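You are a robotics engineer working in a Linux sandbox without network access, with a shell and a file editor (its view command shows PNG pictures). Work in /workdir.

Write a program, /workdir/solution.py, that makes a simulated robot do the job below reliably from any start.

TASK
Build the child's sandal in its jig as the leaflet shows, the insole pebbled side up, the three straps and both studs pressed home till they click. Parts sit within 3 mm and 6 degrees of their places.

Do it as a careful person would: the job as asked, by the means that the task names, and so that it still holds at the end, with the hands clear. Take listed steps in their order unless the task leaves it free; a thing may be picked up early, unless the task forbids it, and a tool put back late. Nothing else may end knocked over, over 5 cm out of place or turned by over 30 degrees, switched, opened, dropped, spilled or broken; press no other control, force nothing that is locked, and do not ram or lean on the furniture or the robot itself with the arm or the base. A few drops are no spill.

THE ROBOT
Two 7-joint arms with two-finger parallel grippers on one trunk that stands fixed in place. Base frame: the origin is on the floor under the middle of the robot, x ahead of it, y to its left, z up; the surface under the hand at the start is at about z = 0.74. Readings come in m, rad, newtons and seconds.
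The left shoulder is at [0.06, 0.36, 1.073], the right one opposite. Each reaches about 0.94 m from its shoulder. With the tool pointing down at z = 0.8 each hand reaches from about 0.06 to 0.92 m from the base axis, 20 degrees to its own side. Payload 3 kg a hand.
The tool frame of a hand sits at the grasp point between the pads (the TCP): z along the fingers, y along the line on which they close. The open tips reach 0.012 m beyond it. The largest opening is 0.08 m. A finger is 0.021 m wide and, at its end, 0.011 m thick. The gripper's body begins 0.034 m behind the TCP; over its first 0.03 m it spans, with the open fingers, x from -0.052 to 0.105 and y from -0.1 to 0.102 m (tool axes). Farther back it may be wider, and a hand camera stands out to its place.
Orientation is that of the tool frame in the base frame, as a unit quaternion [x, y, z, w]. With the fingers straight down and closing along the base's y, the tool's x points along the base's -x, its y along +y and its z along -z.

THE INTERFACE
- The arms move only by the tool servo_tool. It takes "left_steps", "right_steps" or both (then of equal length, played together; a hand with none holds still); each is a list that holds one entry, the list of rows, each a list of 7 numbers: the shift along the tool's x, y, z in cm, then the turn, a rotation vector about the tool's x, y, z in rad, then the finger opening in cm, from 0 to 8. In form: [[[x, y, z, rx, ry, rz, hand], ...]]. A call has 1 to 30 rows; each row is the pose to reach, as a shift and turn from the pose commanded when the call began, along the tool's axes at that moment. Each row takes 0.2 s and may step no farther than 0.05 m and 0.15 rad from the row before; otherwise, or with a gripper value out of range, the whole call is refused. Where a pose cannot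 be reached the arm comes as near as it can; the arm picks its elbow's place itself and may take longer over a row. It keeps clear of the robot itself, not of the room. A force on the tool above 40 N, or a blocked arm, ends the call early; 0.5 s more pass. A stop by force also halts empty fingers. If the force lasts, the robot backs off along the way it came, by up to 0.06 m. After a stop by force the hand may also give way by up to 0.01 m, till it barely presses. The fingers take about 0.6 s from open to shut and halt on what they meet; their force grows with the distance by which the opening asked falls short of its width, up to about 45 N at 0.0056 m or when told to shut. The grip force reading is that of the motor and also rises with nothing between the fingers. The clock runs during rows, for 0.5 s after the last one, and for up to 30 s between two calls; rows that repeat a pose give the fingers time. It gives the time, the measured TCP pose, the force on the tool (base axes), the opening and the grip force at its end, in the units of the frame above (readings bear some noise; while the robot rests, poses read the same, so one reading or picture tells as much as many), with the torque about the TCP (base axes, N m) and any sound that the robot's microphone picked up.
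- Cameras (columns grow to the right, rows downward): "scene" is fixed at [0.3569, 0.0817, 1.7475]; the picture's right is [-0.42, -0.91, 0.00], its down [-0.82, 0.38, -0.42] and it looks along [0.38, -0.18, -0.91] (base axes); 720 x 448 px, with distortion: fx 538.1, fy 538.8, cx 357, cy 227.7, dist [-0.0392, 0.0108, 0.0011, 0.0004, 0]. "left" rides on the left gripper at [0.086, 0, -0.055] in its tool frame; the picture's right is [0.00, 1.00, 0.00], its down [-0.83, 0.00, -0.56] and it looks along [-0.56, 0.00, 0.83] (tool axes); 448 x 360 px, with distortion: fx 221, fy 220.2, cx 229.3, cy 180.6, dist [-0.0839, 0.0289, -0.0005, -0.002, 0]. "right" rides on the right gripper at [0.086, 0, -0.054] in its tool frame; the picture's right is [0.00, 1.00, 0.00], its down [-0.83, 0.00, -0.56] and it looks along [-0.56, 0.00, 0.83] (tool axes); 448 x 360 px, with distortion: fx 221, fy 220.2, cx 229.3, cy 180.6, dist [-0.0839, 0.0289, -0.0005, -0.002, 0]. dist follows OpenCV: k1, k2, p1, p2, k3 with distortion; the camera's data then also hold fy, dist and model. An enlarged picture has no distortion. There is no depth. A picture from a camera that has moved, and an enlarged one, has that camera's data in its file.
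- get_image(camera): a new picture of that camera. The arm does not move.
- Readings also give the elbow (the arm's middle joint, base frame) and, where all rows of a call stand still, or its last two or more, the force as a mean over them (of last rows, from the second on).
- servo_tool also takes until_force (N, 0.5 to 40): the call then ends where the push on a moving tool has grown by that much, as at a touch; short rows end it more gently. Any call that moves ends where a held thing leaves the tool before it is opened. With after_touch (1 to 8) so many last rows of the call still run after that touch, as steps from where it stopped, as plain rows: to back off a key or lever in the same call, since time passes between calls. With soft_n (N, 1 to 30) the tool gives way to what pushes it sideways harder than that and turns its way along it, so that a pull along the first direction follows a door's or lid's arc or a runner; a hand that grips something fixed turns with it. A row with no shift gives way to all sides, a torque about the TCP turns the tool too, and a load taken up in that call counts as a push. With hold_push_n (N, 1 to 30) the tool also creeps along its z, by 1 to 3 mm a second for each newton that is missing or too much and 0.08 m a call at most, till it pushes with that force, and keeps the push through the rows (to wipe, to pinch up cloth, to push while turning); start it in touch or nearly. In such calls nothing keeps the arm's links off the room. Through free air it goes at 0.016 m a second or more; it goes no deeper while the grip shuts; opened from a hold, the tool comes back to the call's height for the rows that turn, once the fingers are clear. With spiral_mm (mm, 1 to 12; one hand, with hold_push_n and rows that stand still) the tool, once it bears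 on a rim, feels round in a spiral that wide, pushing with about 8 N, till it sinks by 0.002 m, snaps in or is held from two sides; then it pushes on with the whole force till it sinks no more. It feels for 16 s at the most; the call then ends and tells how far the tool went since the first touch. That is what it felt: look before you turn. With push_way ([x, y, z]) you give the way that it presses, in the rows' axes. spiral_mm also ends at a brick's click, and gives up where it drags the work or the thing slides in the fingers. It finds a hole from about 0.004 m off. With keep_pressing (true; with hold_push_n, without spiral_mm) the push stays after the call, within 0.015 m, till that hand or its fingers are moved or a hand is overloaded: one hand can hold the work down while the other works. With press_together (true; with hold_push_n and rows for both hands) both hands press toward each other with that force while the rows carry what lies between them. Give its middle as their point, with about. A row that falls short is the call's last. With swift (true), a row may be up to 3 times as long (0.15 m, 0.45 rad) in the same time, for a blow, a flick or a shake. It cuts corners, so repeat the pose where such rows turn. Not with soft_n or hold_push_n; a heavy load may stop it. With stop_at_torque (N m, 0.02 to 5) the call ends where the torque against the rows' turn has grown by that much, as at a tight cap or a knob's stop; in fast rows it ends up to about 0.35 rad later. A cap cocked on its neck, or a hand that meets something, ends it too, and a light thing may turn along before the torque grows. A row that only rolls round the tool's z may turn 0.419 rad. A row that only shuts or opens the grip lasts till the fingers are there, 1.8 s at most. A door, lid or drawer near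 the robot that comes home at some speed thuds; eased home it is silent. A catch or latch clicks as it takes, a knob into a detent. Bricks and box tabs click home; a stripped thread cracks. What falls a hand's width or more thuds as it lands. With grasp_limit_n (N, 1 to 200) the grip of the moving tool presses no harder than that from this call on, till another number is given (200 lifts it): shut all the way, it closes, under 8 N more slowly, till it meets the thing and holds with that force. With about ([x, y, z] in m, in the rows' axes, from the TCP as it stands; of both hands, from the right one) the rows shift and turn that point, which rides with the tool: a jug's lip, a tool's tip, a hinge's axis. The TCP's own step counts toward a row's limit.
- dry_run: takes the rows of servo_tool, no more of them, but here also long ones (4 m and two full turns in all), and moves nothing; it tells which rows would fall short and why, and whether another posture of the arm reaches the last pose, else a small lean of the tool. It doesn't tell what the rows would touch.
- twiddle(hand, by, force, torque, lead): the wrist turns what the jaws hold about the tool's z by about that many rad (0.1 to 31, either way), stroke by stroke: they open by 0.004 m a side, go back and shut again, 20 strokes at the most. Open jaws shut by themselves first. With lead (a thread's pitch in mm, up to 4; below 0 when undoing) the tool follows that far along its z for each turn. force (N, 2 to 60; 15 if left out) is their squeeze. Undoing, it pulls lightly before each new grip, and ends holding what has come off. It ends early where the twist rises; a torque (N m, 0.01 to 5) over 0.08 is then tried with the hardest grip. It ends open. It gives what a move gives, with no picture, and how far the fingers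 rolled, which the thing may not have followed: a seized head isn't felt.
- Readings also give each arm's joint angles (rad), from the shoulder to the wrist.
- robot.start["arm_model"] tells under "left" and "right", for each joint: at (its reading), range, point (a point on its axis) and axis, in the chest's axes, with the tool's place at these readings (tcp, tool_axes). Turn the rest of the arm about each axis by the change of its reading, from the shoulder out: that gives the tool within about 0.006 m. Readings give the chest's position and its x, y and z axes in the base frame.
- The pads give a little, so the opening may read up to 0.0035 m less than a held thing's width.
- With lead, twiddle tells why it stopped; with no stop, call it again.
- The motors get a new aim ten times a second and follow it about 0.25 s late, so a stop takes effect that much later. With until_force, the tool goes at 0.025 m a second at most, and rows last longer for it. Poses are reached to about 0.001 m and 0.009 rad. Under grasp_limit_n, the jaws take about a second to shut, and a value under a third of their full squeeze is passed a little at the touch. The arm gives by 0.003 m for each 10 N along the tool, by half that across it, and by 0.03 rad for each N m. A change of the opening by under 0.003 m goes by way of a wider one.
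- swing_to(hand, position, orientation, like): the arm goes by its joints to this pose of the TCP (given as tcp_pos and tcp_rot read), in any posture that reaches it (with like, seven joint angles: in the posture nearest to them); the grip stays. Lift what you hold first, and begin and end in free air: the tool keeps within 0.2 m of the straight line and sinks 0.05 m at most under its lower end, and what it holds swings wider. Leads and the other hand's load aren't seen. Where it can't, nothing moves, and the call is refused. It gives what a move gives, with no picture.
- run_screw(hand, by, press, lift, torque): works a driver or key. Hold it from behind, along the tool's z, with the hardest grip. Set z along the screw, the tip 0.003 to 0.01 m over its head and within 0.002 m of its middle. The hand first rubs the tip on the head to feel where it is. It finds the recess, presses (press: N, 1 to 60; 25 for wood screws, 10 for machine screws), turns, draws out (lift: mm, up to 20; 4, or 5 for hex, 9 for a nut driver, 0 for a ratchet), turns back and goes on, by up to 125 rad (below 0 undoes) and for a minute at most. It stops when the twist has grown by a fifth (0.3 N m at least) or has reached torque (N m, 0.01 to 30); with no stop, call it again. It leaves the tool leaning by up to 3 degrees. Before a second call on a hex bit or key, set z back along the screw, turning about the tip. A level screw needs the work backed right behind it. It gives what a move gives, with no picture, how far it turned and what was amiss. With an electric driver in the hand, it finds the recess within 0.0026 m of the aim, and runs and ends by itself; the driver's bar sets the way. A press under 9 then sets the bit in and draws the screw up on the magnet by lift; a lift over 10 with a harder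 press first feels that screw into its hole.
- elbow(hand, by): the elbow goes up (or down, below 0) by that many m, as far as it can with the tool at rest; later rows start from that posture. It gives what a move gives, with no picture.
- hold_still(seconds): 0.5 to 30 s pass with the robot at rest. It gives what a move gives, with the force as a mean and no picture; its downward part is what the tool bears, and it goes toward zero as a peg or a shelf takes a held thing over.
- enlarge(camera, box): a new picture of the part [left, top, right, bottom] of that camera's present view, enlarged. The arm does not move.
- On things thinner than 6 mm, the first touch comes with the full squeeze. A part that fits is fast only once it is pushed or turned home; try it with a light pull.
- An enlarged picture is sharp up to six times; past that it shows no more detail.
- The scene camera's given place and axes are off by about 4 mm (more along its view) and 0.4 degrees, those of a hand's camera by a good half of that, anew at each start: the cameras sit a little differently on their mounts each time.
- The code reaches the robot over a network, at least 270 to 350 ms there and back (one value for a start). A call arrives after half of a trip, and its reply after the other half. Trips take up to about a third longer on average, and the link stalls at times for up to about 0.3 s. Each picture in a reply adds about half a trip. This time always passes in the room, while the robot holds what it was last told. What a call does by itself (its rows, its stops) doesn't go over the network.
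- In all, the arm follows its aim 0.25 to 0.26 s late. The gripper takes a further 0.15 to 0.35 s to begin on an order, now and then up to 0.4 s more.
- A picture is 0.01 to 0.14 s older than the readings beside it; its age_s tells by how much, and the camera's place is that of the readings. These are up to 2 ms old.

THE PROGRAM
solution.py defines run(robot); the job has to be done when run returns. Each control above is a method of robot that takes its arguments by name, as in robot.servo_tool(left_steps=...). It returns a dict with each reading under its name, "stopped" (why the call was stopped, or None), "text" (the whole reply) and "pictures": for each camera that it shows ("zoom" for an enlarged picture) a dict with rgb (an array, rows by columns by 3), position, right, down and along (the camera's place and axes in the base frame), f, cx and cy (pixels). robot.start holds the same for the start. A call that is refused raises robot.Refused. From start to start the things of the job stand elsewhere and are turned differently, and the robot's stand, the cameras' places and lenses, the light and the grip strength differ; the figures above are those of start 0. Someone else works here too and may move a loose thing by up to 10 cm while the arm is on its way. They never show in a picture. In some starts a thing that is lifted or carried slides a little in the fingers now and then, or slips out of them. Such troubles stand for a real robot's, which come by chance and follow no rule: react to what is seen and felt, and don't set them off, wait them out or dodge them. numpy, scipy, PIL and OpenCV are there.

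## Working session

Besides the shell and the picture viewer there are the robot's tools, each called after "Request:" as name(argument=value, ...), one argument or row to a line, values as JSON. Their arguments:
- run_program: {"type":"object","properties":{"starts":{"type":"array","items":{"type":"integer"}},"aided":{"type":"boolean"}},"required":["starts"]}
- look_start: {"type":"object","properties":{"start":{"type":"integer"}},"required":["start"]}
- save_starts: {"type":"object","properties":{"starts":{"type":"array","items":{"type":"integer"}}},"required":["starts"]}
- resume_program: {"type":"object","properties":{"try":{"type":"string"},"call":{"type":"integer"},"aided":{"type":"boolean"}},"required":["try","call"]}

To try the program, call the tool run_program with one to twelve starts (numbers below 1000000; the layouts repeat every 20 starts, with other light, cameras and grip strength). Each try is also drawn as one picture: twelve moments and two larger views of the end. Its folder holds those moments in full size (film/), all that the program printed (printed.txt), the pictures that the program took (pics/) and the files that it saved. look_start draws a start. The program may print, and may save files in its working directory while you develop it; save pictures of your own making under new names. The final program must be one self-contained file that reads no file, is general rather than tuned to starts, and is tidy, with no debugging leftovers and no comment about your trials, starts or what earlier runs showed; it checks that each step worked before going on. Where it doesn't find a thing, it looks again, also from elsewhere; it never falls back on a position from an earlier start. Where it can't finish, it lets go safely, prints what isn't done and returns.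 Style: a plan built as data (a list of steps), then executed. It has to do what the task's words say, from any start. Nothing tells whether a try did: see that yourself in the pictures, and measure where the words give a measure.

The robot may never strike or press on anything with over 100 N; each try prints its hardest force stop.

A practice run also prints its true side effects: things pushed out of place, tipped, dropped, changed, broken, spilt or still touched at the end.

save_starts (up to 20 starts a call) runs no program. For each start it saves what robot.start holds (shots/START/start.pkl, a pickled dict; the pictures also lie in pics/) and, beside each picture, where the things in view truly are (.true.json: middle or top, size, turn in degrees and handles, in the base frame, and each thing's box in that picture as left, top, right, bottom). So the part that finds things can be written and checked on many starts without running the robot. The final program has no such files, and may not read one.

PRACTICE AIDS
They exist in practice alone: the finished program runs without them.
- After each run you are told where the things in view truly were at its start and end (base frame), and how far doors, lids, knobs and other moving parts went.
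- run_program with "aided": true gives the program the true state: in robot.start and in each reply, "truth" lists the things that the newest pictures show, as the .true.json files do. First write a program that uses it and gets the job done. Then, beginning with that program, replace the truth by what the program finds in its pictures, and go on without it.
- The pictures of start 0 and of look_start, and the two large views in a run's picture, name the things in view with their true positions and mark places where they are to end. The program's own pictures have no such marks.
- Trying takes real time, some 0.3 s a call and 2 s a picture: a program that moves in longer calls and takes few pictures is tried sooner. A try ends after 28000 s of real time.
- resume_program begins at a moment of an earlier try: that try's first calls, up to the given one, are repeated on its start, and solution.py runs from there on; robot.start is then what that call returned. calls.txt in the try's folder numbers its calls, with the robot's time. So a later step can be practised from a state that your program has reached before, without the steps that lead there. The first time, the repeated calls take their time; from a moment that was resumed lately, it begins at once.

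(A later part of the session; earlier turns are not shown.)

```bash
cd /workdir && wc -l src/*.py && cat src/10_geometry.py src/20_shapes.py
```

```text
   81 src/10_geometry.py
  259 src/20_shapes.py
  374 src/30_vision.py
  160 src/40_arms.py
  226 src/50_planning.py
  226 src/60_bench.py
  363 src/70_building.py
   43 src/80_plan.py
 1732 total
"""Builds the child's sandal in its jig, following the leaflet.

The job is the list PLAN at the end of this file. Every part is found by fitting its shape to
pictures from the hand cameras, gripped in a way that suits both where it lies and where it goes,
measured again in the fingers, set in under a force guard and checked before the next step.

Lengths are millimetres, angles degrees unless marked, poses 4 x 4 matrices in the base frame.
"""
import itertools
import re
from dataclasses import dataclass

import cv2
import numpy as np
from scipy import fft, ndimage
from scipy.spatial.transform import Rotation

X, Y, Z = np.eye(3)
TABLE = 740.0
HANDS = ("left", "right")


class Trouble(Exception):
    """A step did not go as expected."""


# ---------------------------------------------------------------- poses

def unit(v):
    return v / (np.linalg.norm(v, axis=-1, keepdims=True) + 1e-12)


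def pose(position=(0, 0, 0), rotation=np.eye(3)):
    out = np.eye(4)
    out[:3, :3], out[:3, 3] = rotation, position
    return out


def shift(x=0.0, y=0.0, z=0.0):
    return pose((x, y, z))


def turn(axis, degrees):
    return pose(rotation=Rotation.from_rotvec(np.multiply(axis, degrees), degrees=True).as_matrix())


def inv(T):
    return np.linalg.inv(T)


def apply(T, points):
    """Moves points by one pose, or by each of a stack of poses."""
    points = np.asarray(points, float)
    if T.ndim == 2:
        return points @ T[:3, :3].T + T[:3, 3]
    return points @ T[:, :3, :3].transpose(0, 2, 1) + T[:, None, :3, 3]


def rotvec(T):
    return Rotation.from_matrix(T[..., :3, :3]).as_rotvec()


def nudge(T, twist, about):
    """Shifts a pose by twist[:3] and turns it by twist[3:] (rad) about a point."""
    R = Rotation.from_rotvec(twist[3:]).as_matrix()
    return pose(about + twist[:3] - R @ about, R) @ T


def angle(a, b):
    return np.degrees(np.arccos(np.clip(np.sum(unit(a) * unit(b), axis=-1), -1, 1)))


def aligned(a, b):
    """The shortest turn that takes direction a to direction b."""
    axis = np.cross(a, b)
    if np.linalg.norm(axis) < 1e-6:
        axis = np.cross(a, X if abs(a[0]) < 0.9 else Y)
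    return turn(unit(axis), angle(a, b))


DOWN = turn(Y, 180)


# ---------------------------------------------------------------- shapes

class Mesh:
    """Solids lofted through loops of points. `solids` have the thing's colour, `trim` may not."""

    def __init__(self, solids, trim=()):
        points, faces, own = [], [], 0
        for number, (loops, endless) in enumerate([*solids, *trim]):
            loops = np.asarray(loops, float)
            corners = loops.reshape(-1, 3)
            tris = self._triangles(*loops.shape[:2], endless)
            if np.linalg.det(corners[tris] - corners.mean(0)).sum() < 0:
                tris = tris[:, ::-1]
            faces.append(tris + sum(map(len, points)))
            points.append(corners)
            own += len(tris) * (number < len(solids))
        self.points, self.faces = np.vstack(points), np.vstack(faces)
        tris = self.points[self.faces]
        normals = np.cross(tris[:, 1] - tris[:, 0], tris[:, 2] - tris[:, 0])
        self.normals = unit(normals)

        sides = {}
        for number, face in enumerate(self.faces.tolist()):
            for a, b in zip(face, face[1:] + face[:1]):
                sides.setdefault((min(a, b), max(a, b)), []).append(number)
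        edges = np.array([(*ends, both[0], both[-1]) for ends, both in sides.items()])
        bend = angle(self.normals[edges[:, 2]], self.normals[edges[:, 3]])
        self.edges, self.sharp = edges[bend > 0.5], bend[bend > 0.5] > 40
        self.own_edge = self.edges[:, 2] < own

        rng = np.random.default_rng(0)
        area = np.linalg.norm(normals[:own], axis=1)
        chosen = rng.choice(own, 2500, p=area / area.sum())
        self.cloud = np.einsum("nk,nkd->nd", rng.dirichlet(np.ones(3), 2500), tris[chosen])
        self.centre = (self.cloud.min(0) + self.cloud.max(0)) / 2
        self.radius = np.linalg.norm(self.cloud - self.centre, axis=1).max()
        self.extent = np.linalg.norm(self.points - self.centre, axis=1).max()

    @staticmethod
    def _triangles(count, size, endless):
        ids = np.arange(count * size).reshape(count, size)
        quads = [(ids[i, j - 1], ids[i, j], ids[(i + 1) % count, j], ids[(i + 1) % count, j - 1])
                 for i in range(count if endless else count - 1) for j in range(size)]
        for cap in () if endless else (ids[0, ::-1], ids[-1]):
            quads += [(cap[j], cap[j + 1], cap[-j - 2], cap[-j - 1]) for j in range(size // 2 - 1)]
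        return np.array([t for a, b, c, d in quads for t in ((a, b, c), (a, c, d))])

    def hides(self, eye, points, slack=0.5):
        """Which points this mesh hides from the eye; all in the mesh's own frame."""
        rays = points - eye
        hidden = np.zeros(len(points), bool)
        near = np.linalg.norm(np.cross(unit(rays), self.centre - eye), axis=1) < self.extent
        if near.any():
            tris = self.points[self.faces] - eye
            basis = np.linalg.inv(tris[np.linalg.det(tris) < -1e-3]).astype(np.float32)
            a, b, c = (rays[near].astype(np.float32) @ basis[:, :, k].T for k in range(3))
            beyond = 1 + slack / np.linalg.norm(rays[near], axis=1, keepdims=True)
            hidden[near] = ((a > 0) & (b > 0) & (c > 0) & (a + b + c > beyond)).any(1)
        return hidden

    def contours(self, eye, spacing):
        """Points on the edges seen from the eye, their directions, and the outward
        direction at those on the outline of the coloured solids (zero at the others)."""
        start, end = self.points[self.edges[:, 0]], self.points[self.edges[:, 1]]
        normals = self.normals[self.edges[:, 2:]]
        facing = np.einsum("nkd,nd->nk", normals, eye - start) > 0
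        outline = facing[:, 0] != facing[:, 1]
        length = np.linalg.norm(end - start, axis=1) * (outline | self.sharp & facing.any(1))
        total = np.cumsum(length)
        marks = np.arange(spacing / 2, total[-1], spacing)
        edge = np.searchsorted(total, marks)
        along = unit(end - start)[edge]
        points = end[edge] - along * (total[edge] - marks)[:, None]
        outward = normals[edge].sum(1) * (outline & self.own_edge)[edge, None]
        seen = ~self.hides(eye, points)
        return points[seen], along[seen], outward[seen]


def circle(radius, count=32):
    a = (np.arange(count) + 0.5) * 2 * np.pi / count
    return radius * np.c_[np.cos(a), np.sin(a)]


def oblong(length, width, corner=0.0):
    signs = np.array([(1, 1), (-1, 1), (-1, -1), (1, -1)])
    centres = signs * (length / 2 - corner, width / 2 - corner)
    if not corner:
        return centres
    a = (np.arange(4)[:, None] + np.linspace(0, 1, 6)) * np.pi / 2
    return (centres[:, None] + corner * np.stack([np.cos(a), np.sin(a)], -1)).reshape(-1, 2)


def widened(polygon, by):
    along = unit(np.roll(polygon, -1, 0) - polygon)
    normal = np.c_[along[:, 1], -along[:, 0]]
    mitre = normal + np.roll(normal, 1, 0)
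    return polygon + by * mitre / np.sum(mitre * normal, 1, keepdims=True)


def stack(levels, endless=False):
    return [np.c_[polygon, np.full(len(polygon), z)] for polygon, z in levels], endless


def prism(polygon, bottom, top):
    return stack([(polygon, bottom), (polygon, top)])


def lathe(profile, endless=False):
    return stack([(circle(r), z) for r, z in profile], endless)


LAST_X = (-101.6, -97.7, -90.7, -81.7, -71.7, -59.8, -45.8, -33.9, -21.9, -10.0, 2.0,
          14.0, 25.9, 37.9, 49.8, 60.8, 71.7, 81.7, 89.7, 95.7, 100.6)
LAST_LEFT = (10.0, 16.4, 22.3, 26.2, 27.9, 28.9, 29.5, 30.5, 31.5, 32.9, 34.4, 36.1, 37.3,
             37.2, 36.9, 34.1, 30.4, 25.1, 19.3, 13.0, 4.3)
LAST_RIGHT = (-9.8, -16.2, -22.1, -26.0, -27.6, -27.9, -26.6, -25.6, -24.2, -25.0, -26.4,
              -30.3, -34.7, -38.2, -38.7, -38.5, -37.3, -34.1, -30.4, -25.5, -18.7)
LAST = np.vstack([(-104.0, 0.1), np.c_[LAST_X, LAST_RIGHT], (104.0, -7.5),
                  np.c_[LAST_X, LAST_LEFT][::-1]])
BED, RIM, INSERT, TAB, PLATE, BOARD = 16.0, 22.0, 8.0, 12.0, 12.0, 8.0
POCKET_FLOOR = 7.7
POCKETS = {"ring": (-69.0, 0.1), "shank": (-16.0, 4.0), "cushion": (46.0, -1.0)}
SOCKETS = {"heel strap": (-60.0, 0.6), "instep strap": (14.0, 1.8), "toe strap": (54.1, -0.8)}
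HALF_SPAN = {"heel strap": 31.0, "instep strap": 37.6, "toe strap": 40.25}
POST_FOOT = {"instep strap": 49.3, "toe strap": 33.5}
BAND_WIDTH = {"instep strap": 24.0, "toe strap": 21.0}


def fence(corners, profile):
    """A wall along some corners of the sole's outline; the profile is (outward, height)."""
    return np.stack([np.c_[widened(LAST, out)[corners], np.full(len(corners), z)]
                     for out, z in profile], 1), False


def sole_mesh():
    rim = ((0, BED), (0, RIM), (-1.6, RIM), (-3, BED))
    solids = [prism(LAST, 0, BED), fence(range(-7, 8), rim), fence(range(11, 34), rim)]
    socket = ((21.6, 10.4, 0), (21.6, 10.4, RIM), (18.5, 7.3, RIM), (15.5, 4.3, RIM - 2.5),
              (15.5, 4.3, 0))
    for (name, (x, y)), side in itertools.product(SOCKETS.items(), (1, -1)):
        at = (x, y + side * HALF_SPAN[name])
        solids.append(stack([(oblong(a, b) + at, z) for a, b, z in socket], endless=True))
    mouths = {"ring": circle(16.45), "shank": oblong(57.8, 17.7, 4.5),
              "cushion": oblong(31.8, 47.8, 9.5)}
    return Mesh(solids, [prism(mouths[n] + POCKETS[n], BED - 0.1, BED) for n in POCKETS])


def jig_mesh():
    guide = ((10.15, 0), (10.15, 10), (3, 10), (0.6, 6), (0.6, 0))
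    return Mesh([prism(widened(LAST, 0.45), -0.1, 0)],
                [prism(oblong(248.8, 138.8), -PLATE, -0.1),
                 fence(range(-4, 5), guide), fence(range(17, 28), guide)])


def tabs(name):
    steps = ((13, 1.8, -TAB), (15, 3.8, 1 - TAB), (15, 3.8, 0))
    return [stack([(oblong(a, b) + (0, side * HALF_SPAN[name]), z) for a, b, z in steps])
            for side in (1, -1)]


def band(line, thickness):
    """The two faces of a band that follows a line in a plane."""
    along = unit(np.gradient(line, axis=0))
    out = np.c_[along[:, 1], -along[:, 0]] * thickness / 2
    return line + out, line - out


def arch_mesh(name, upright, rise, flatness):
    a, half, foot = np.linspace(0, np.pi, 21), HALF_SPAN[name], POST_FOOT[name]
    arc = np.c_[half * np.sign(np.cos(a)) * np.abs(np.cos(a)) ** flatness,
                upright + rise * np.abs(np.sin(a)) ** flatness]
    outer, inner = band(np.vstack([(half, 0), arc, (-half, 0)]), 3.4)
    w = BAND_WIDTH[name] / 2
    loops = [[(w, *o), (-w, *o), (-w, *i), (w, *i)] for o, i in zip(outer, inner)]
    post = lathe([(2.9, foot), (2.9, foot + 6.2), (2.1, foot + 7)])
    return Mesh([(loops, False), *tabs(name), prism(circle(7.9, 16), foot - 3, foot)], [post])


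def heel_mesh():
    a, half = np.linspace(0, np.pi, 19), HALF_SPAN["heel strap"]
    outer, inner = band(np.c_[-10.2 - 36.5 * np.sin(a), half * np.cos(a)], 3.8)
    loops = [[(*o, z), (*o, z - 16.1), (*i, z - 16.1), (*i, z)]
             for o, i, z in zip(outer, inner, 36.4 + 10.3 * np.sin(a))]
    legs = [prism(oblong(20.4, 3.8) + (0, y), 0, 36.4) for y in (half, -half)]
    return Mesh([(loops, False), *legs, *tabs("heel strap")])


def stud_mesh(r):
    return Mesh([lathe([(0.1, 7.5), (3.2, 7.5), (3.2, 1.2), (4.4, 0), (r, 0), (r, 8.6),
                        (0.85 * r, 10.4), (0.55 * r, 12.2), (0.1, 13)])])


def strap_board_mesh():
    holders = [prism(oblong(28, 20) + (x, 50 + side * HALF_SPAN[name]), 0, 14)
               for name, x in (("heel strap", -60), ("instep strap", 30), ("toe strap", 112))
               for side in (1, -1)]
    pegs = [prism(circle(r, 8) + (118, y), 0, h) for y in (-36, -93) for r, h in ((7, 8), (3, 15))]
    stands = [prism(oblong(a, b) + at, 0, h) for a, b, at, h in (
        (5, 14, (-105, 50), 44), (24, 24, (-105, -90), 7.5), (11, 11, (-115, -30), 7.5),
        (48, 9, (-25, -90), 7.5), (22, 38, (52, -85), 7.5))]
    return Mesh([prism(oblong(300, 250), -BOARD, 0)], holders + pegs + stands)


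def sole_board_mesh():
    rails = [prism(oblong(10, 220) + (x, 0), 0, 10) for x in (-57, 54)]
    return Mesh([prism(oblong(260, 250), -BOARD, 0)], rails)


def leaflet_mesh():
    return Mesh([stack([(oblong(193 - 190 * t, 420) + (96.5 + 39 * t, 0), 265 * t)
                        for t in np.linspace(0, 1, 25)])])


def finger_mesh(opening):
    levels = ((9, 0, 14.3, 12), (9, 0, 14.3, -6), (9, 7, 15, -6.1), (11, 16, 25.5, -23),
              (11, 11, 25.5, -34))
    return Mesh([stack([(oblong(2 * w, b - a) + (0, side * (opening + a + b) / 2), z)
                        for w, a, b, z in levels]) for side in (1, -1)])


@dataclass
class Kind:
    """What a thing looks like. `turns` is its symmetry about its z: 1, 2, or 0 if round.
    `flips` says it is the same upside down; `flat` that it only ever lies flat; `swing` is how
    far it may be turned from facing the robot."""
    mesh: Mesh
    colour: str
    turns: int = 1
    flips: bool = False
    flat: bool = False
    swing: int = 180

    def twins(self, step=15):
        """All the poses, in the thing's own frame, that look alike."""
        spins = [turn(Z, a) for a in range(0, 360, 360 // self.turns if self.turns else step)]
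        flip = shift(z=INSERT) @ turn(X, 180)
        return np.array(spins + [s @ flip for s in spins if self.flips])


KINDS = {
    "jig": Kind(jig_mesh(), "yellow", flat=True),
    "strap board": Kind(strap_board_mesh(), "wood", flat=True),
    "sole board": Kind(sole_board_mesh(), "wood", turns=2, flat=True),
    "leaflet": Kind(leaflet_mesh(), "paper", flat=True, swing=30),
    "sole": Kind(sole_mesh(), "black"),
    "insole": Kind(Mesh([prism(widened(LAST, -4), 0, 7.2)]), "blue"),
    "cushion": Kind(Mesh([prism(oblong(30, 46, 8.8), 0, INSERT)]), "green", turns=2, flips=True),
    "shank": Kind(Mesh([prism(oblong(56, 16, 4), 0, INSERT)]), "steel", turns=2, flips=True),
    "ring": Kind(Mesh([lathe([(15.55, 0), (15.55, INSERT), (10.2, INSERT), (9.25, INSERT - 1),
                              (9.25, 0)], endless=True)]), "orange", turns=0, flips=True),
    "core": Kind(Mesh([prism(circle(8.5), 0, INSERT)]), "purple", turns=0, flips=True),
    "toe strap": Kind(arch_mesh("toe strap", 14.1, 16.3, 1.09), "grey", turns=2),
    "instep strap": Kind(arch_mesh("instep strap", 12.0, 34.0, 1.0), "teal", turns=2),
    "heel strap": Kind(heel_mesh(), "red"),
    "pink stud": Kind(stud_mesh(9.5), "pink", turns=0),
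    "yellow stud": Kind(stud_mesh(11.0), "yellow", turns=0),
}
```

```bash
cd /workdir && cat src/40_arms.py
```

```text
# ---------------------------------------------------------------- arms

def between(keys, step, spin=6.5):
    """Poses that lead through the keys in steps of at most so many mm and degrees."""
    path = []
    for a, b in zip(keys, keys[1:]):
        move, roll = b[:3, 3] - a[:3, 3], rotvec(b @ inv(a))
        count = int(max(np.linalg.norm(move) / step, np.degrees(np.linalg.norm(roll)) / spin)) + 1
        path += [nudge(a, np.r_[move, roll] * (k + 1) / count, a[:3, 3]) for k in range(count)]


class Arm:
    """One arm's kinematics, worked out for many postures at a time."""

    def __init__(self, model, chest):
        self.zero = np.array(model["at"])
        self.low, self.high = (np.array(model["range"]) + (0.15, -0.15)).T
        self.low[3], self.low[5] = 0.68, -0.1
        self.points = apply(chest, 1000 * np.array(model["point"]))
        self.axes = unit(np.array(model["axis"])) @ chest[:3, :3].T
        self.tool = chest @ pose(1000 * np.array(model["tcp"]), np.array(model["tool_axes"]).T)

    def forward(self, postures):
        """The tool's poses, a point on each joint's axis, and the axes."""
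        moved = np.tile(np.eye(4), (len(postures), 1, 1))
        points, axes = [], []
        for point, axis, by in zip(self.points, self.axes, (postures - self.zero).T):
            points.append(moved[:, :3, :3] @ point + moved[:, :3, 3])
            axes.append(moved[:, :3, :3] @ axis)
            moved[:, :3, :3] = moved[:, :3, :3] @ Rotation.from_rotvec(by[:, None] * axis).as_matrix()
            moved[:, :3, 3] = points[-1] - moved[:, :3, :3] @ point
        return moved @ self.tool, np.stack(points, 1), np.stack(axes, 1)

    def solve(self, targets):
        """Elbow-up postures for tool poses, and the strain of each (infinite if out of reach)."""
        postures = np.tile(self.zero, (len(targets), 1))
        ahead, now = targets[:, :3, 3] - self.points[0], self.tool[:3, 3] - self.points[0]
        bearing = np.arctan2(ahead[:, 1], ahead[:, 0]) - np.arctan2(now[1], now[0])
        postures[:, 0] += bearing * self.axes[0, 2]
        weights = np.array([1, 1, 1, 1, 1, 1, 8.0])
        for _ in range(22):
            tools, points, axes = self.forward(postures)
            error = np.c_[(targets - tools)[:, :3, 3] / 300, rotvec(targets @ inv(tools))]
            slopes = np.concatenate([np.cross(axes, tools[:, None, :3, 3] - points) / 300, axes], 2)
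            slopes *= weights[:, None]
            normal = slopes @ slopes.transpose(0, 2, 1) + np.diag([1, 1, 4, 1, 1, 1, 1]) * 2e-3
            pull = slopes @ error[..., None]
            pull[:, 2, 0] -= 1e-3 * postures[:, 2]
            step = np.linalg.solve(normal, pull)[..., 0]
            postures += weights * step / np.maximum(1, np.abs(step).max(1, keepdims=True) / 0.4)
            postures[:, :6] = np.clip(postures[:, :6], self.low[:6], self.high[:6])
        middle = (self.low[6] + self.high[6]) / 2
        postures[:, 6] = (postures[:, 6] - middle + np.pi) % (2 * np.pi) - np.pi + middle
        spare = np.minimum(postures - self.low, self.high - postures)
        usable = (np.linalg.norm(error, axis=1) < 0.003) & (spare[:, 6] > 0.05)
        usable &= points[:, 5, 2] > TABLE + 130
        usable &= points[:, 6, 1] * np.sign(self.points[0, 1]) > -290
        return postures, np.where(usable, np.sum(np.clip(1 - spare / 0.4, 0, 1) ** 2, 1), np.inf)


class Hand:
    """Moves one arm and its fingers, and takes pictures with its camera."""

    def __init__(self, robot, readings, side):
        self.robot, self.readings, self.side = robot, readings, side
        chest = pose(1000 * np.array(readings["chest position"]), np.array(readings["chest axes"]).T)
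        self.arm = Arm(readings["arm_model"][side], chest)
        self.camera = Camera(readings["pictures"][side], self.tool, self.opening)
        self.aim, self.asked = self.tool, 80.0
        self.clicks, self.load = 0, None
        outward = 1 if side == "left" else -1
        self.park = shift(380, 550 * outward, 1000) @ DOWN
        self.halfway = shift(560, 200 * outward, 950) @ DOWN

    @property
    def tool(self):
        return pose(1000 * np.array(self.readings[self.side + "_tcp_pos"]),
                    Rotation.from_quat(self.readings[self.side + "_tcp_rot"]).as_matrix())

    @property
    def opening(self):
        return 1000 * self.readings[self.side + "_opening"]

    @property
    def force(self):
        return np.array(self.readings[self.side + "_ft_force"])

    @property
    def torque(self):
        return 1000 * np.array(self.readings[self.side + "_wrist_torque"])

    @property
    def posture(self):
        return np.array(self.readings[self.side + "_joint angles"])

    def call(self, control, **arguments):
        reply = getattr(self.robot, control)(**arguments)
        self.readings.update(reply)
        self.clicks += len(re.findall(r"heard:.*(?:snap|click)", reply["text"]))
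        return reply

    def follow(self, path, **options):
        """Plays poses as rows. Gives the reason if it was stopped on the way."""
        while len(path):
            relative = inv(self.aim) @ path[:30]
            rows = np.c_[relative[:, :3, 3] / 10, rotvec(relative), np.full(len(relative), self.asked / 10)]
            count = np.cumprod(np.linalg.norm(rows[:, 3:6], axis=1) < 2.0).sum()
            stopped = self.call("servo_tool", **{self.side + "_steps": [rows[:count].tolist()]},
                                **options)["stopped"]
            if stopped:
                way = between([self.aim, *path[:count]], 0.1)
                self.aim = way[np.linalg.norm((way - self.tool)[:, :3, 3], axis=1).argmin()]
                return stopped
            self.aim, path = path[count - 1], path[count:]
        return None

    def move(self, *keys, step=20.0):
        """Goes through the poses along straight lines, in free air."""
        stopped = self.follow(between([self.aim, *keys], step))
        if stopped:
            raise Trouble(f"the {self.side} hand was stopped ({stopped})")

    def swing(self, target, posture):
        """Goes by the joints, so that the arm ends in a known posture. Tells whether it could."""
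        try:
            stopped = self.call("swing_to", hand=self.side, like=posture.tolist(),
                                position=(target[:3, 3] / 1000).tolist(),
                                orientation=Rotation.from_matrix(target[:3, :3]).as_quat().tolist())["stopped"]
        except self.robot.Refused:
            return False
        self.aim = self.tool if stopped else target
        if stopped:
            raise Trouble(f"the {self.side} hand was stopped ({stopped})")
        if self.load:
            self.call("hold_still", seconds=0.5)
        return True

    def feel(self, target, force, step=0.6):
        """Goes slowly toward a pose till it meets that force. Tells whether it did."""
        return bool(self.follow(between([self.aim, target], step), until_force=force))

    def set_fingers(self, opening, **options):
        self.asked = float(np.clip(opening, 0, 80))
        self.follow(np.array([self.aim] * 2), **options)

    def look(self, point=None, radius=None):
        """A picture of a ball in the base frame, or of the whole view."""
        camera = self.camera
        corners = np.array([(0, 0), camera.size])
        if point is not None:
            local = apply(inv(self.tool @ camera.stated_mount), point)
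            half = max(30, camera.f * radius * np.linalg.norm(local) / local[2] ** 2)
            half = np.minimum(half * camera.size / camera.size[1], camera.size / 2)
            middle = np.clip(camera.f * local[:2] / local[2] + camera.middle, half, camera.size - half)
            corners = np.array([middle - half, middle + half])
        reply = self.call("enlarge", camera=self.side, box=corners.astype(int).ravel().tolist())
        return View(camera, reply["pictures"]["zoom"], self.tool, self.opening)
```

```bash
cd /workdir && cat src/50_planning.py
```

```text
# ---------------------------------------------------------------- room for the hand

# Boxes (low corner, high corner, spacing of test points) in the tool frame. For a finger, y
# counts outward from the face of its pad.
TIP = 12.0
FINGER = (((-9, 0, -6), (9, 13, TIP), 3.5), ((-11, 7, -15), (11, 20, -6), 5),
          ((-11, 11, -34), (11, 25.5, -15), 6))
BODY = (((-32, -102, -100), (32, 102, -34), 9), ((-52, -22, -75), (-32, 22, -36), 9),
        ((32, -24, -85), (105, 24, -37), 9), ((-55, -55, -260), (55, 55, -100), 30))


def skin(boxes):
    """Points on the faces of boxes, but for those that face the wrist."""
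    points = []
    for low, high, spacing in boxes:
        ticks = [np.linspace(a, b, int((b - a) / spacing) + 2) for a, b in zip(low, high)]
        grid = np.stack(np.meshgrid(*ticks), -1).reshape(-1, 3)
        points.append(grid[(grid[:, :2] == low[:2]).any(1) | (grid == high).any(1)])
    return np.vstack(points)


FINGER_SKIN, BODY_SKIN = skin(FINGER), skin(BODY)


def finger_points(width, gap):
    """Points of the room that the fingers sweep as they close by gap each on that width."""
    one = FINGER_SKIN + np.outer(width / 2 + gap * (FINGER_SKIN[:, 1] > 5), Y)
    return np.vstack([one, one * (1, -1, 1)])


def fits_in_hand(points, width):
    """Whether points in the tool frame stay out of the hand when the pads are that far apart."""
    folded = np.c_[points[:, 0], np.abs(points[:, 1]) - width / 2 - 2, points[:, 2]]
    return not any(((p > np.subtract(low, room)) & (p < np.add(high, room))).all(1).any()
                   for p, boxes, room in ((folded, FINGER, 0), (points, BODY, 3))
                   for low, high, _ in boxes)


class Relief:
    """A height map of the bench with some (mesh, pose) things on it, in 1 mm cells."""
    CORNER, SIZE = np.array([150, -750]), (1100, 1500)

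    def __init__(self, things):
        heights = np.full(self.SIZE, TABLE, np.float32)
        tris = np.vstack([np.zeros((0, 3, 3))] + [apply(at, m.points)[m.faces] for m, at in things])
        tris = tris[np.argsort(tris[..., 2].max(1))]
        cells = np.rint(tris[..., :2] - self.CORNER).astype(np.int32)[..., ::-1].copy()
        for corners, top in zip(cells, tris[..., 2].max(1).tolist()):
            cv2.fillConvexPoly(heights, corners, top)
        self.maps = {0: heights}

    def grown(self, margin):
        if margin not in self.maps:
            disc = cv2.getStructuringElement(cv2.MORPH_ELLIPSE if margin < 8 else cv2.MORPH_RECT,
                                             (2 * margin + 1,) * 2)
            self.maps[margin] = cv2.dilate(self.maps[0], disc)
        return self.maps[margin]

    def headroom(self, poses, points, margin):
        """For each pose, how far the points stay above all that lies within margin of them."""
        room = [np.zeros(0)]
        for first in range(0, len(poses), 500):
            world = apply(poses[first:first + 500], points)
            cells = np.clip(world[..., :2] - self.CORNER + 0.5, 0, np.subtract(self.SIZE, 1)).astype(int)
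            room.append((world[..., 2] - self.grown(margin)[cells[..., 0], cells[..., 1]]).min(1))
        return np.concatenate(room)


# ---------------------------------------------------------------- grasps

@dataclass
class Grasp:
    """A tool pose in a thing's own frame, the width between the pads, how poor a hold it is, and
    how awkward it is for setting the thing in."""
    tool: np.ndarray
    width: float
    cost: float = 0.0
    awkward: float = 0.0

    def holds(self, opening):
        return max(self.width - 4.5, 0.8) < opening < self.width + 2.5


LEANS, HALF_ROUND, ALL_ROUND = range(-50, 51, 10), range(-90, 91, 10), range(-180, 180, 10)
ACROSS_X, ACROSS_Y, ACROSS_Z = [turn(Z, 90)], [np.eye(4)], [turn(X, 90)]
EITHER_WAY = [np.eye(4), turn(Z, 180)]


def pinches(point, frames, width, bites, leans=LEANS, skews=(0,), cost=0.0, awkward=0.0):
    """Grasps round a point. The pads close along the y of a frame, and the hand leans about that
    line or is skewed out of square. `bites` maps how far the tips go past the point to a cost."""
    grasps = []
    for frame, bite, lean, skew in itertools.product(frames, bites, leans, skews):
        anchor = (-4.5 * np.clip(np.sin(np.radians(2 * lean)) * 1.5, -1, 1), 0,
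                  TIP - bite - width / 2 * abs(np.sin(np.radians(skew))))
        tool = pose(point) @ frame @ DOWN @ turn(Y, lean) @ turn(X, skew) @ pose(np.negative(anchor))
        grasps.append(Grasp(tool, width, cost + bites[bite] + abs(skew) / 2.5, awkward))
    return grasps


def insert_grasps(frames, width, **options):
    return pinches((0, 0, INSERT / 2), frames, width, {5.5: 0, 3.3: 1, 0.6: 3}, HALF_ROUND, **options)


def face_grasps(rim, leans=(0,)):
    """For an insert that stands on its edge: by its two faces, near the top."""
    return pinches((0, rim - 4, INSERT / 2), [turn(X, -90)], INSERT, {4: 0, 1: 2}, leans, cost=2, awkward=30)


def arch_grasps(name):
    crown = pinches((0, 0, POST_FOOT[name] - 4.5), ACROSS_X, BAND_WIDTH[name], {11: 0, 7: 2},
                    skews=(0, 6, -6, 12, -12))
    legs = [pinches((x, HALF_SPAN[name], 2), EITHER_WAY, 3.6, {6: 0}, ALL_ROUND, cost=3, awkward=10)
            for x in (-3, 3)]
    return sum(legs, crown)


def stud_grasps(width):
    return [*pinches((0, 0, 4.5), ACROSS_Y, width, {6: 0, 3.7: 0.3, 1: 2}, ALL_ROUND),
            *pinches((0, 0, 6), ACROSS_Z, 13, {4: 0}, (0,), cost=4, awkward=30)]


GRASPS = {
    "sole": pinches((-18, 3.95, 9), EITHER_WAY, 58.3, {6: 0, 1: 2}),
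    "insole": pinches((-18, 3.95, 3.6), EITHER_WAY, 50.3, {5.2: 0, 2.9: 1, 0.3: 3}),
    "cushion": [*insert_grasps(ACROSS_X, 30, skews=(0, 5, -5, 8, -8)),
                *insert_grasps(ACROSS_Y, 46, cost=0.5)],
    "shank": [*insert_grasps(ACROSS_Y, 16), *insert_grasps(ACROSS_X, 56, cost=1.5),
              *face_grasps(8, LEANS)],
    "ring": [*insert_grasps(ACROSS_Y, 31.1), *face_grasps(15.5)],
    "core": [*insert_grasps(ACROSS_Y, 17), *face_grasps(8.5)],
    "toe strap": arch_grasps("toe strap"),
    "instep strap": arch_grasps("instep strap"),
    "heel strap": [*pinches((0, 0, 24), EITHER_WAY, 65.8, {9: 0}, ALL_ROUND),
                   *pinches((3, 0, 30), EITHER_WAY, 65.8, {4: 1.5}, ALL_ROUND),
                   *pinches((0, 31, 24), EITHER_WAY, 3.8, {9: 2}, ALL_ROUND, awkward=3),
                   *pinches((0, -31, 24), EITHER_WAY, 3.8, {9: 2}, ALL_ROUND, awkward=3)],
    "pink stud": stud_grasps(19),
    "yellow stud": stud_grasps(22),
}
GRASPS = {name: [g for g in grasps
                 if fits_in_hand(apply(inv(g.tool), KINDS[name].mesh.cloud), g.width)]
          for name, grasps in GRASPS.items()}
PICK_GAP = 4.0


class Access:
    """How well each hand can hold a thing at one pose: `cost` by hand, twin and grasp, and `lift`,
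    how far above that pose the fingers must let go. More lift than `proud` rules a grasp out."""

    def __init__(self, hands, relief, grasps, poses, gap, proud=0.0):
        self.poses = poses
        self.tools = poses[:, None] @ np.array([g.tool for g in grasps])
        tilt = angle(self.tools[..., :3, 2], -Z)
        cost = np.where(tilt < 62, (tilt / 25) ** 2 + [g.cost / 2 for g in grasps], np.inf)
        self.lift = np.zeros(cost.shape)
        widths = np.array([g.width for g in grasps])
        for width in np.unique(widths):
            live = np.isfinite(cost) & (widths == width)
            tools, fingers = self.tools[live], finger_points(width, gap)
            lift = np.maximum(0.4 - relief.headroom(tools, fingers, 2 if gap > 0 else 0), 0)
            lift = np.maximum(lift, 3 - relief.headroom(tools, BODY_SKIN, 7))
            tight = np.clip(-relief.headroom(tools, fingers, 5) - lift, 0, 3) / 3
            cost[live] += np.where(lift <= proud + 0.01, tight + lift / 8, np.inf)
            self.lift[live] = lift
        live = np.isfinite(cost)
        self.cost = np.array([cost] * len(hands))
        for number, hand in enumerate(hands):
            if live.any():
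                self.cost[number][live] += hand.arm.solve(self.tools[live])[1]
        self.best = self.cost.min(1)


@dataclass
class Carry:
    """One pick and one put. The grasp is in the frame of the thing as it was found, and `goal` is
    the look-alike of the asked pose that suits the arm."""
    hand: Hand
    grasp: Grasp
    goal: np.ndarray
    final: bool


def join(hands, grasps, at, pick, put, final):
    """The best carry from one Access to another."""
    hand, grasp = np.unravel_index(np.argmin(pick.best + put.best), pick.best.shape)
    first, second = pick.cost[hand, :, grasp].argmin(), put.cost[hand, :, grasp].argmin()
    twin = inv(at) @ pick.poses[first]
    return Carry(hands[hand], Grasp(twin @ grasps[grasp].tool, grasps[grasp].width),
                 put.poses[second] @ inv(twin), final)


REGRASP_COST = 5.0


def plan_carry(hands, relief, name, at, goal, proud, resting_poses):
    """The first carry on the best way to the goal, by way of resting poses where that is needed."""
    grasps, twins = GRASPS[name], KINDS[name].twins()
    pick = Access(hands, relief, grasps, at @ twins, PICK_GAP)
    put = Access(hands, relief, grasps, goal @ twins, 0, proud)
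    put.best += [grasp.awkward for grasp in grasps]
    direct = (pick.best + put.best).min()
    if direct > REGRASP_COST + 2 and np.isfinite(pick.best.min() + put.best.min()):
        stops = [Access(hands, relief, grasps, rest @ twins, PICK_GAP) for rest in resting_poses()]
        best = np.array([stop.best.ravel() for stop in stops]).reshape(-1, put.best.size)
        onward = (best + put.best.ravel()).min(1)
        for _ in range(2):
            onward = np.minimum(onward, [((best + row).min(1) + onward).min() + REGRASP_COST
                                         for row in best])
        total = (best + pick.best.ravel()).min(1) + REGRASP_COST + onward
        if total.min(initial=np.inf) < direct:
            return join(hands, grasps, at, pick, stops[total.argmin()], False)
    return join(hands, grasps, at, pick, put, True) if np.isfinite(direct) else None


def plan_removal(hands, relief, name, at, resting_poses):
    """The best carry that takes a thing to any of the resting poses."""
    grasps, twins = GRASPS[name], KINDS[name].twins()
    pick = Access(hands, relief, grasps, at @ twins, PICK_GAP)
    stops = [Access(hands, relief, grasps, rest @ twins, PICK_GAP) for rest in resting_poses]
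    costs = np.array([(pick.best + stop.best).min() for stop in stops])
    if np.isfinite(costs).any():
        return join(hands, grasps, at, pick, stops[costs.argmin()], False)
    return None
```

```bash
cd /workdir && cat src/60_bench.py
```

```text
# ---------------------------------------------------------------- keeping track of the bench

SURE, LIKELY = 0.5, 0.25
TRAVEL_HEIGHT, CARRY_HEIGHT, CLEARANCE = 85.0, 45.0, 15.0
BOARDS = {"strap board": (0, -220, 0), "sole board": (0, 225, 0)}
CALIBRATION = ((-90, 0, 220, 0), (0, 90, 370, 0), (90, 0, 220, 38), (0, -70, 190, -8),
               (-120, 0, 330, 38))
JIG_ENDS = ((-88, 0, 0), (88, 0, 0))
BARE_PLATE = [(x, y, 0) for x in (-100, -80, -60, 60, 80, 100) for y in (-56, 56)]
PARTS = tuple(GRASPS)


class Bench:
    """Where things are, and the moves and pictures that keep that up to date."""

    def __init__(self, robot):
        readings = dict(robot.start)
        self.hands = [Hand(robot, readings, side) for side in HANDS]
        self.active = list(self.hands)
        self.places, self.views = {}, {}

    def shapes(self, *left_out):
        return [(KINDS[name].mesh, at) for name, at in self.places.items() if name not in left_out]

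    def relief(self, *left_out):
        return Relief(self.shapes(*left_out))

    def centre(self, name):
        return apply(self.places[name], KINDS[name].mesh.centre)

    # ------------------------------------------------------------ getting about

    def raised(self, hand, tools, relief):
        """The poses, lifted as far as it takes for the hand and its load to pass over everything."""
        points = np.vstack([BODY_SKIN[::3], finger_points(min(hand.opening, hand.asked), 8)[::5]])
        if hand.load:
            points = np.vstack([points, apply(hand.load.held, hand.load.kind.mesh.cloud[:300])])
        floor = TABLE + (CARRY_HEIGHT if hand.load else TRAVEL_HEIGHT)
        lift = np.maximum(CLEARANCE - relief.headroom(tools, points, 18),
                          floor - apply(tools, points)[..., 2].min(1))
        tools = tools.copy()
        tools[:, 2, 3] += np.maximum(lift, 0)
        return tools

    def glide(self, hand, target, detour=True):
        """Goes up, and over to the lowest safe point above the target."""
        relief = self.relief()
        start, end = self.raised(hand, np.array([hand.aim, target]), relief)
        postures = hand.arm.solve(np.array([start, end]))[0]
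        if np.abs(postures[0] - hand.posture).max() > 0.6:
            postures[0] = hand.posture
        path = hand.arm.forward(np.linspace(*postures, 40))[0]
        extra = max(0, (self.raised(hand, path, relief) - path)[:, 2, 3].max() - 4)
        if extra > 70 and detour:
            self.glide(hand, hand.halfway, False)
            return self.glide(hand, target, False)
        start, high = shift(z=extra) @ start, shift(z=extra) @ end
        if start[2, 3] > hand.aim[2, 3] + 3:
            hand.move(start, step=25)
        if not hand.swing(high, postures[1]):
            if detour:
                self.glide(hand, hand.halfway, False)
                return self.glide(hand, target, False)
            hand.move(*(shift(z=extra + 10) @ path[::3]), high, step=30)
        if extra > 3 and hand.feel(end, 10, 5):
            raise Trouble(f"the {hand.side} hand met something")

    def travel(self, hand, target):
        """Like glide, once the other hand is out of the way."""
        for other in self.active:
            if other is not hand:
                self.glide(other, other.park)
        self.active = [hand]
        return self.glide(hand, target)

    # ------------------------------------------------------------ looking

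    def vantage(self, point, distance, earlier=(), hands=None, name=None, pitch=0):
        """Brings a camera to a free, easy place to see a point from, unlike those of the earlier
        views and with the named thing in plain sight. Gives the hand, if one can."""
        relief, choices = self.relief(), []
        marks = apply(self.places[name], KINDS[name].mesh.cloud[:25]) if name else point[None]
        slants = np.array([33, 22, 44, 54])
        for hand in hands or self.hands:
            mount = hand.camera.stated_mount[:3, 3]
            tools = np.array([pose(point) @ turn(Z, azimuth) @ DOWN @ turn(Y, pitch)
                              @ pose(apply(turn(Y, -slant), -distance * Z) - mount)
                              for azimuth in range(0, 360, 30) for slant in slants])
            tools = self.raised(hand, tools, relief)
            postures, strain = hand.arm.solve(tools)
            eyes = apply(tools, mount[None])[:, 0]
            cost = strain + 3 * np.linalg.norm(eyes - point, axis=1) / distance
            cost += np.tile(np.abs(slants - 33) / 12, 12) + 1.5 * (hand not in self.active)
            cost += 0.25 * np.abs(postures - hand.posture).max(1)
            for view in earlier:
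                cost += np.clip(90 - angle(tools[:, :3, 1], view.tool[:3, 1]), 0, 90) / 22
            for k in np.argsort(cost)[:12]:
                hidden = np.zeros(len(marks), bool)
                for mesh, at in self.shapes(name) if name else ():
                    hidden |= mesh.hides(apply(inv(at), eyes[k]), apply(inv(at), marks), 1.5)
                choices.append((cost[k] + 5 * hidden.mean(), hand, tools[k]))
        cost, hand, tool = min(choices, key=lambda choice: choice[0])
        if not np.isfinite(cost):
            return None
        self.travel(hand, tool)
        if hand.asked < 70:
            hand.set_fingers(80)
        return hand

    def look_twice(self, point, radius, earlier=(), name=None, distance=None):
        views = list(earlier)
        for _ in range(2):
            hand = self.vantage(point, distance or 160 + radius, views, name=name)
            views += [hand.look(point, radius)] if hand else []
        return views[len(earlier):]

    def supported(self, name, at, relief):
        """Whether a thing at this pose rests on something, and not inside the table."""
        points = KINDS[name].mesh.points
        return (apply(at, points)[:, 2].min() > TABLE - 3
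                and relief.headroom(at[None], np.vstack([points, KINDS[name].mesh.cloud]), 3)[0] < 4)

    def sightings(self, name, views, rejected=()):
        """Fits of a thing at the likely places in the views, the best first."""
        kind, others, relief = KINDS[name], self.shapes(name), self.relief(name)
        covered = self.shapes(name, *BOARDS) if kind.colour in ("grey", "steel", "black") else []
        guesses, fits = [], []
        for spot in likely_spots(kind, views, covered):
            showing = [v for v in views if v.inside(v.project(spot), 10)
                       and v.unhidden(spot[None], ())[0]]
            showing = sorted(showing, key=lambda view: pixel_size(view, spot))[:3]
            if showing and all(np.linalg.norm((spot - r)[:2]) > 20 for r in rejected):
                score = silhouette_search(kind, showing, spot, False, 1)[0][0]
                guesses.append((score * min(1, 0.7 * len(showing)), spot, showing))
        guesses.sort(key=lambda guess: -guess[0])
        for rank, tumbled in ((0, False), (1, False), (0, True), (2, False), (1, True), (3, False)):
            if rank < len(guesses) and all(fit.grade < SURE for fit in fits):
                _, spot, showing = guesses[rank]
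                fit = recognise(kind, showing, spot, others, tumbled)
                if self.supported(name, fit.pose, relief):
                    fits.append(fit)
        return sorted(fits, key=lambda fit: -fit.grade)

    def find_jig(self):
        """Finds the jig and the leaflet behind it, and measures both cameras' mounts on the jig."""
        jig, views, fits = KINDS["jig"], [], []
        for x, y in ((480, 170), (580, 230), (400, 300)):
            for hand, side in zip(self.hands, (1, -1)):
                self.glide(hand, shift(x, side * y, 1040) @ turn(Z, -15 * side) @ DOWN)
                views.append(hand.look())
            fits = [fit for fit in self.sightings("jig", views) if fit.grade > LIKELY]
            if fits:
                break
        if not fits:
            raise Trouble("the jig is not in sight")
        self.places["jig"] = fits[0].pose
        behind = self.centre("jig") + (290, 0, 120)
        self.places["leaflet"] = recognise(KINDS["leaflet"], views, behind).pose
        for hand in self.hands:
            views = []
            for x, y, distance, pitch in CALIBRATION:
                if self.vantage(self.centre("jig") + (x, y, 0), distance, views[-4:], [hand], pitch=pitch):
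                    views += [hand.look(end, 50) for end in apply(self.places["jig"], JIG_ENDS)]
            starts = [self.places["jig"] @ turn(Z, a) for a in (0, 180)]
            start = max((fit_at_rest(jig, at, views[2::3]) for at in starts), key=lambda f: f.grade)
            fit = refine(jig, start.pose, views, (), SLIDING, COARSE + FINE[2:], hand.camera)
            if np.median([grade or 0 for grade in fit.grades]) < SURE:
                raise Trouble(f"the {hand.side} camera shows no clear jig")
            self.places["jig"] = fit.pose
            hand.camera.balance(views, apply(fit.pose, BARE_PLATE))

    def survey(self):
        """Finds the boards and, roughly, every part."""
        jig, views, doubtful = self.places["jig"], [], []
        for x, y in ((-80, -260), (130, -260), (20, 0), (0, 225))[::-1 if self.active[0].side == "left" else 1]:
            views += self.look_twice(apply(jig, (x, y, 0)), 230, distance=320)
        for name, place in BOARDS.items():
            spot = apply(jig, place)
            near = sorted(views, key=lambda view: np.linalg.norm(view.project(spot) - view.size / 2))
            self.places[name] = recognise(KINDS[name], near[:4], spot).pose
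        for name in PARTS:
            fits = self.sightings(name, views)
            if fits and fits[0].grade > LIKELY:
                self.places[name] = fits[0].pose
            if not fits or fits[0].grade < SURE:
                doubtful.append(name)
        for name in doubtful:
            self.examine(name)

    def measure(self, name, earlier=()):
        """Fits a thing to two close pictures of its last known place. Tells whether it is there."""
        kind, others = KINDS[name], self.shapes(name)
        views = self.look_twice(self.centre(name), kind.mesh.radius + 14, earlier, name=name)
        self.views[name] = views
        if not views:
            return False
        fit = fit_at_rest(kind, self.places[name], views, others)
        for tumbled in (False, True):
            if fit.grade < SURE + 0.15 or not (fit.level or tumbled):
                fit = best_of(fit, recognise(kind, views, self.centre(name), others, tumbled))
        there = fit.grade >= SURE and self.supported(name, fit.pose, self.relief(name))
        if there:
            self.places[name] = fit.pose
        return there

    def examine(self, name):
        """Measures a thing; if it isn't where it was, searches ever more of the bench for it."""
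        if name in self.places and (self.measure(name) or self.measure(name, self.views[name])):
            return
        jig = self.places["jig"]
        areas = [self.centre(name)] if name in self.places else []
        areas += [apply(jig, (x, y, 0)) for x, y in (
            (0, 0), (-80, -260), (130, -260), (0, 225), (0, -450), (-130, 0), (150, 330), (-100, 380))]
        rejected = []
        self.places.pop(name, None)
        for area in areas:
            for fit in self.sightings(name, self.look_twice(area, 220, distance=300), rejected)[:2]:
                if fit.grade > LIKELY:
                    self.places[name] = fit.pose
                    if self.measure(name):
                        return
                    rejected.append(self.centre(name))
                    del self.places[name]
        raise Trouble(f"the {name} is nowhere in sight")
```

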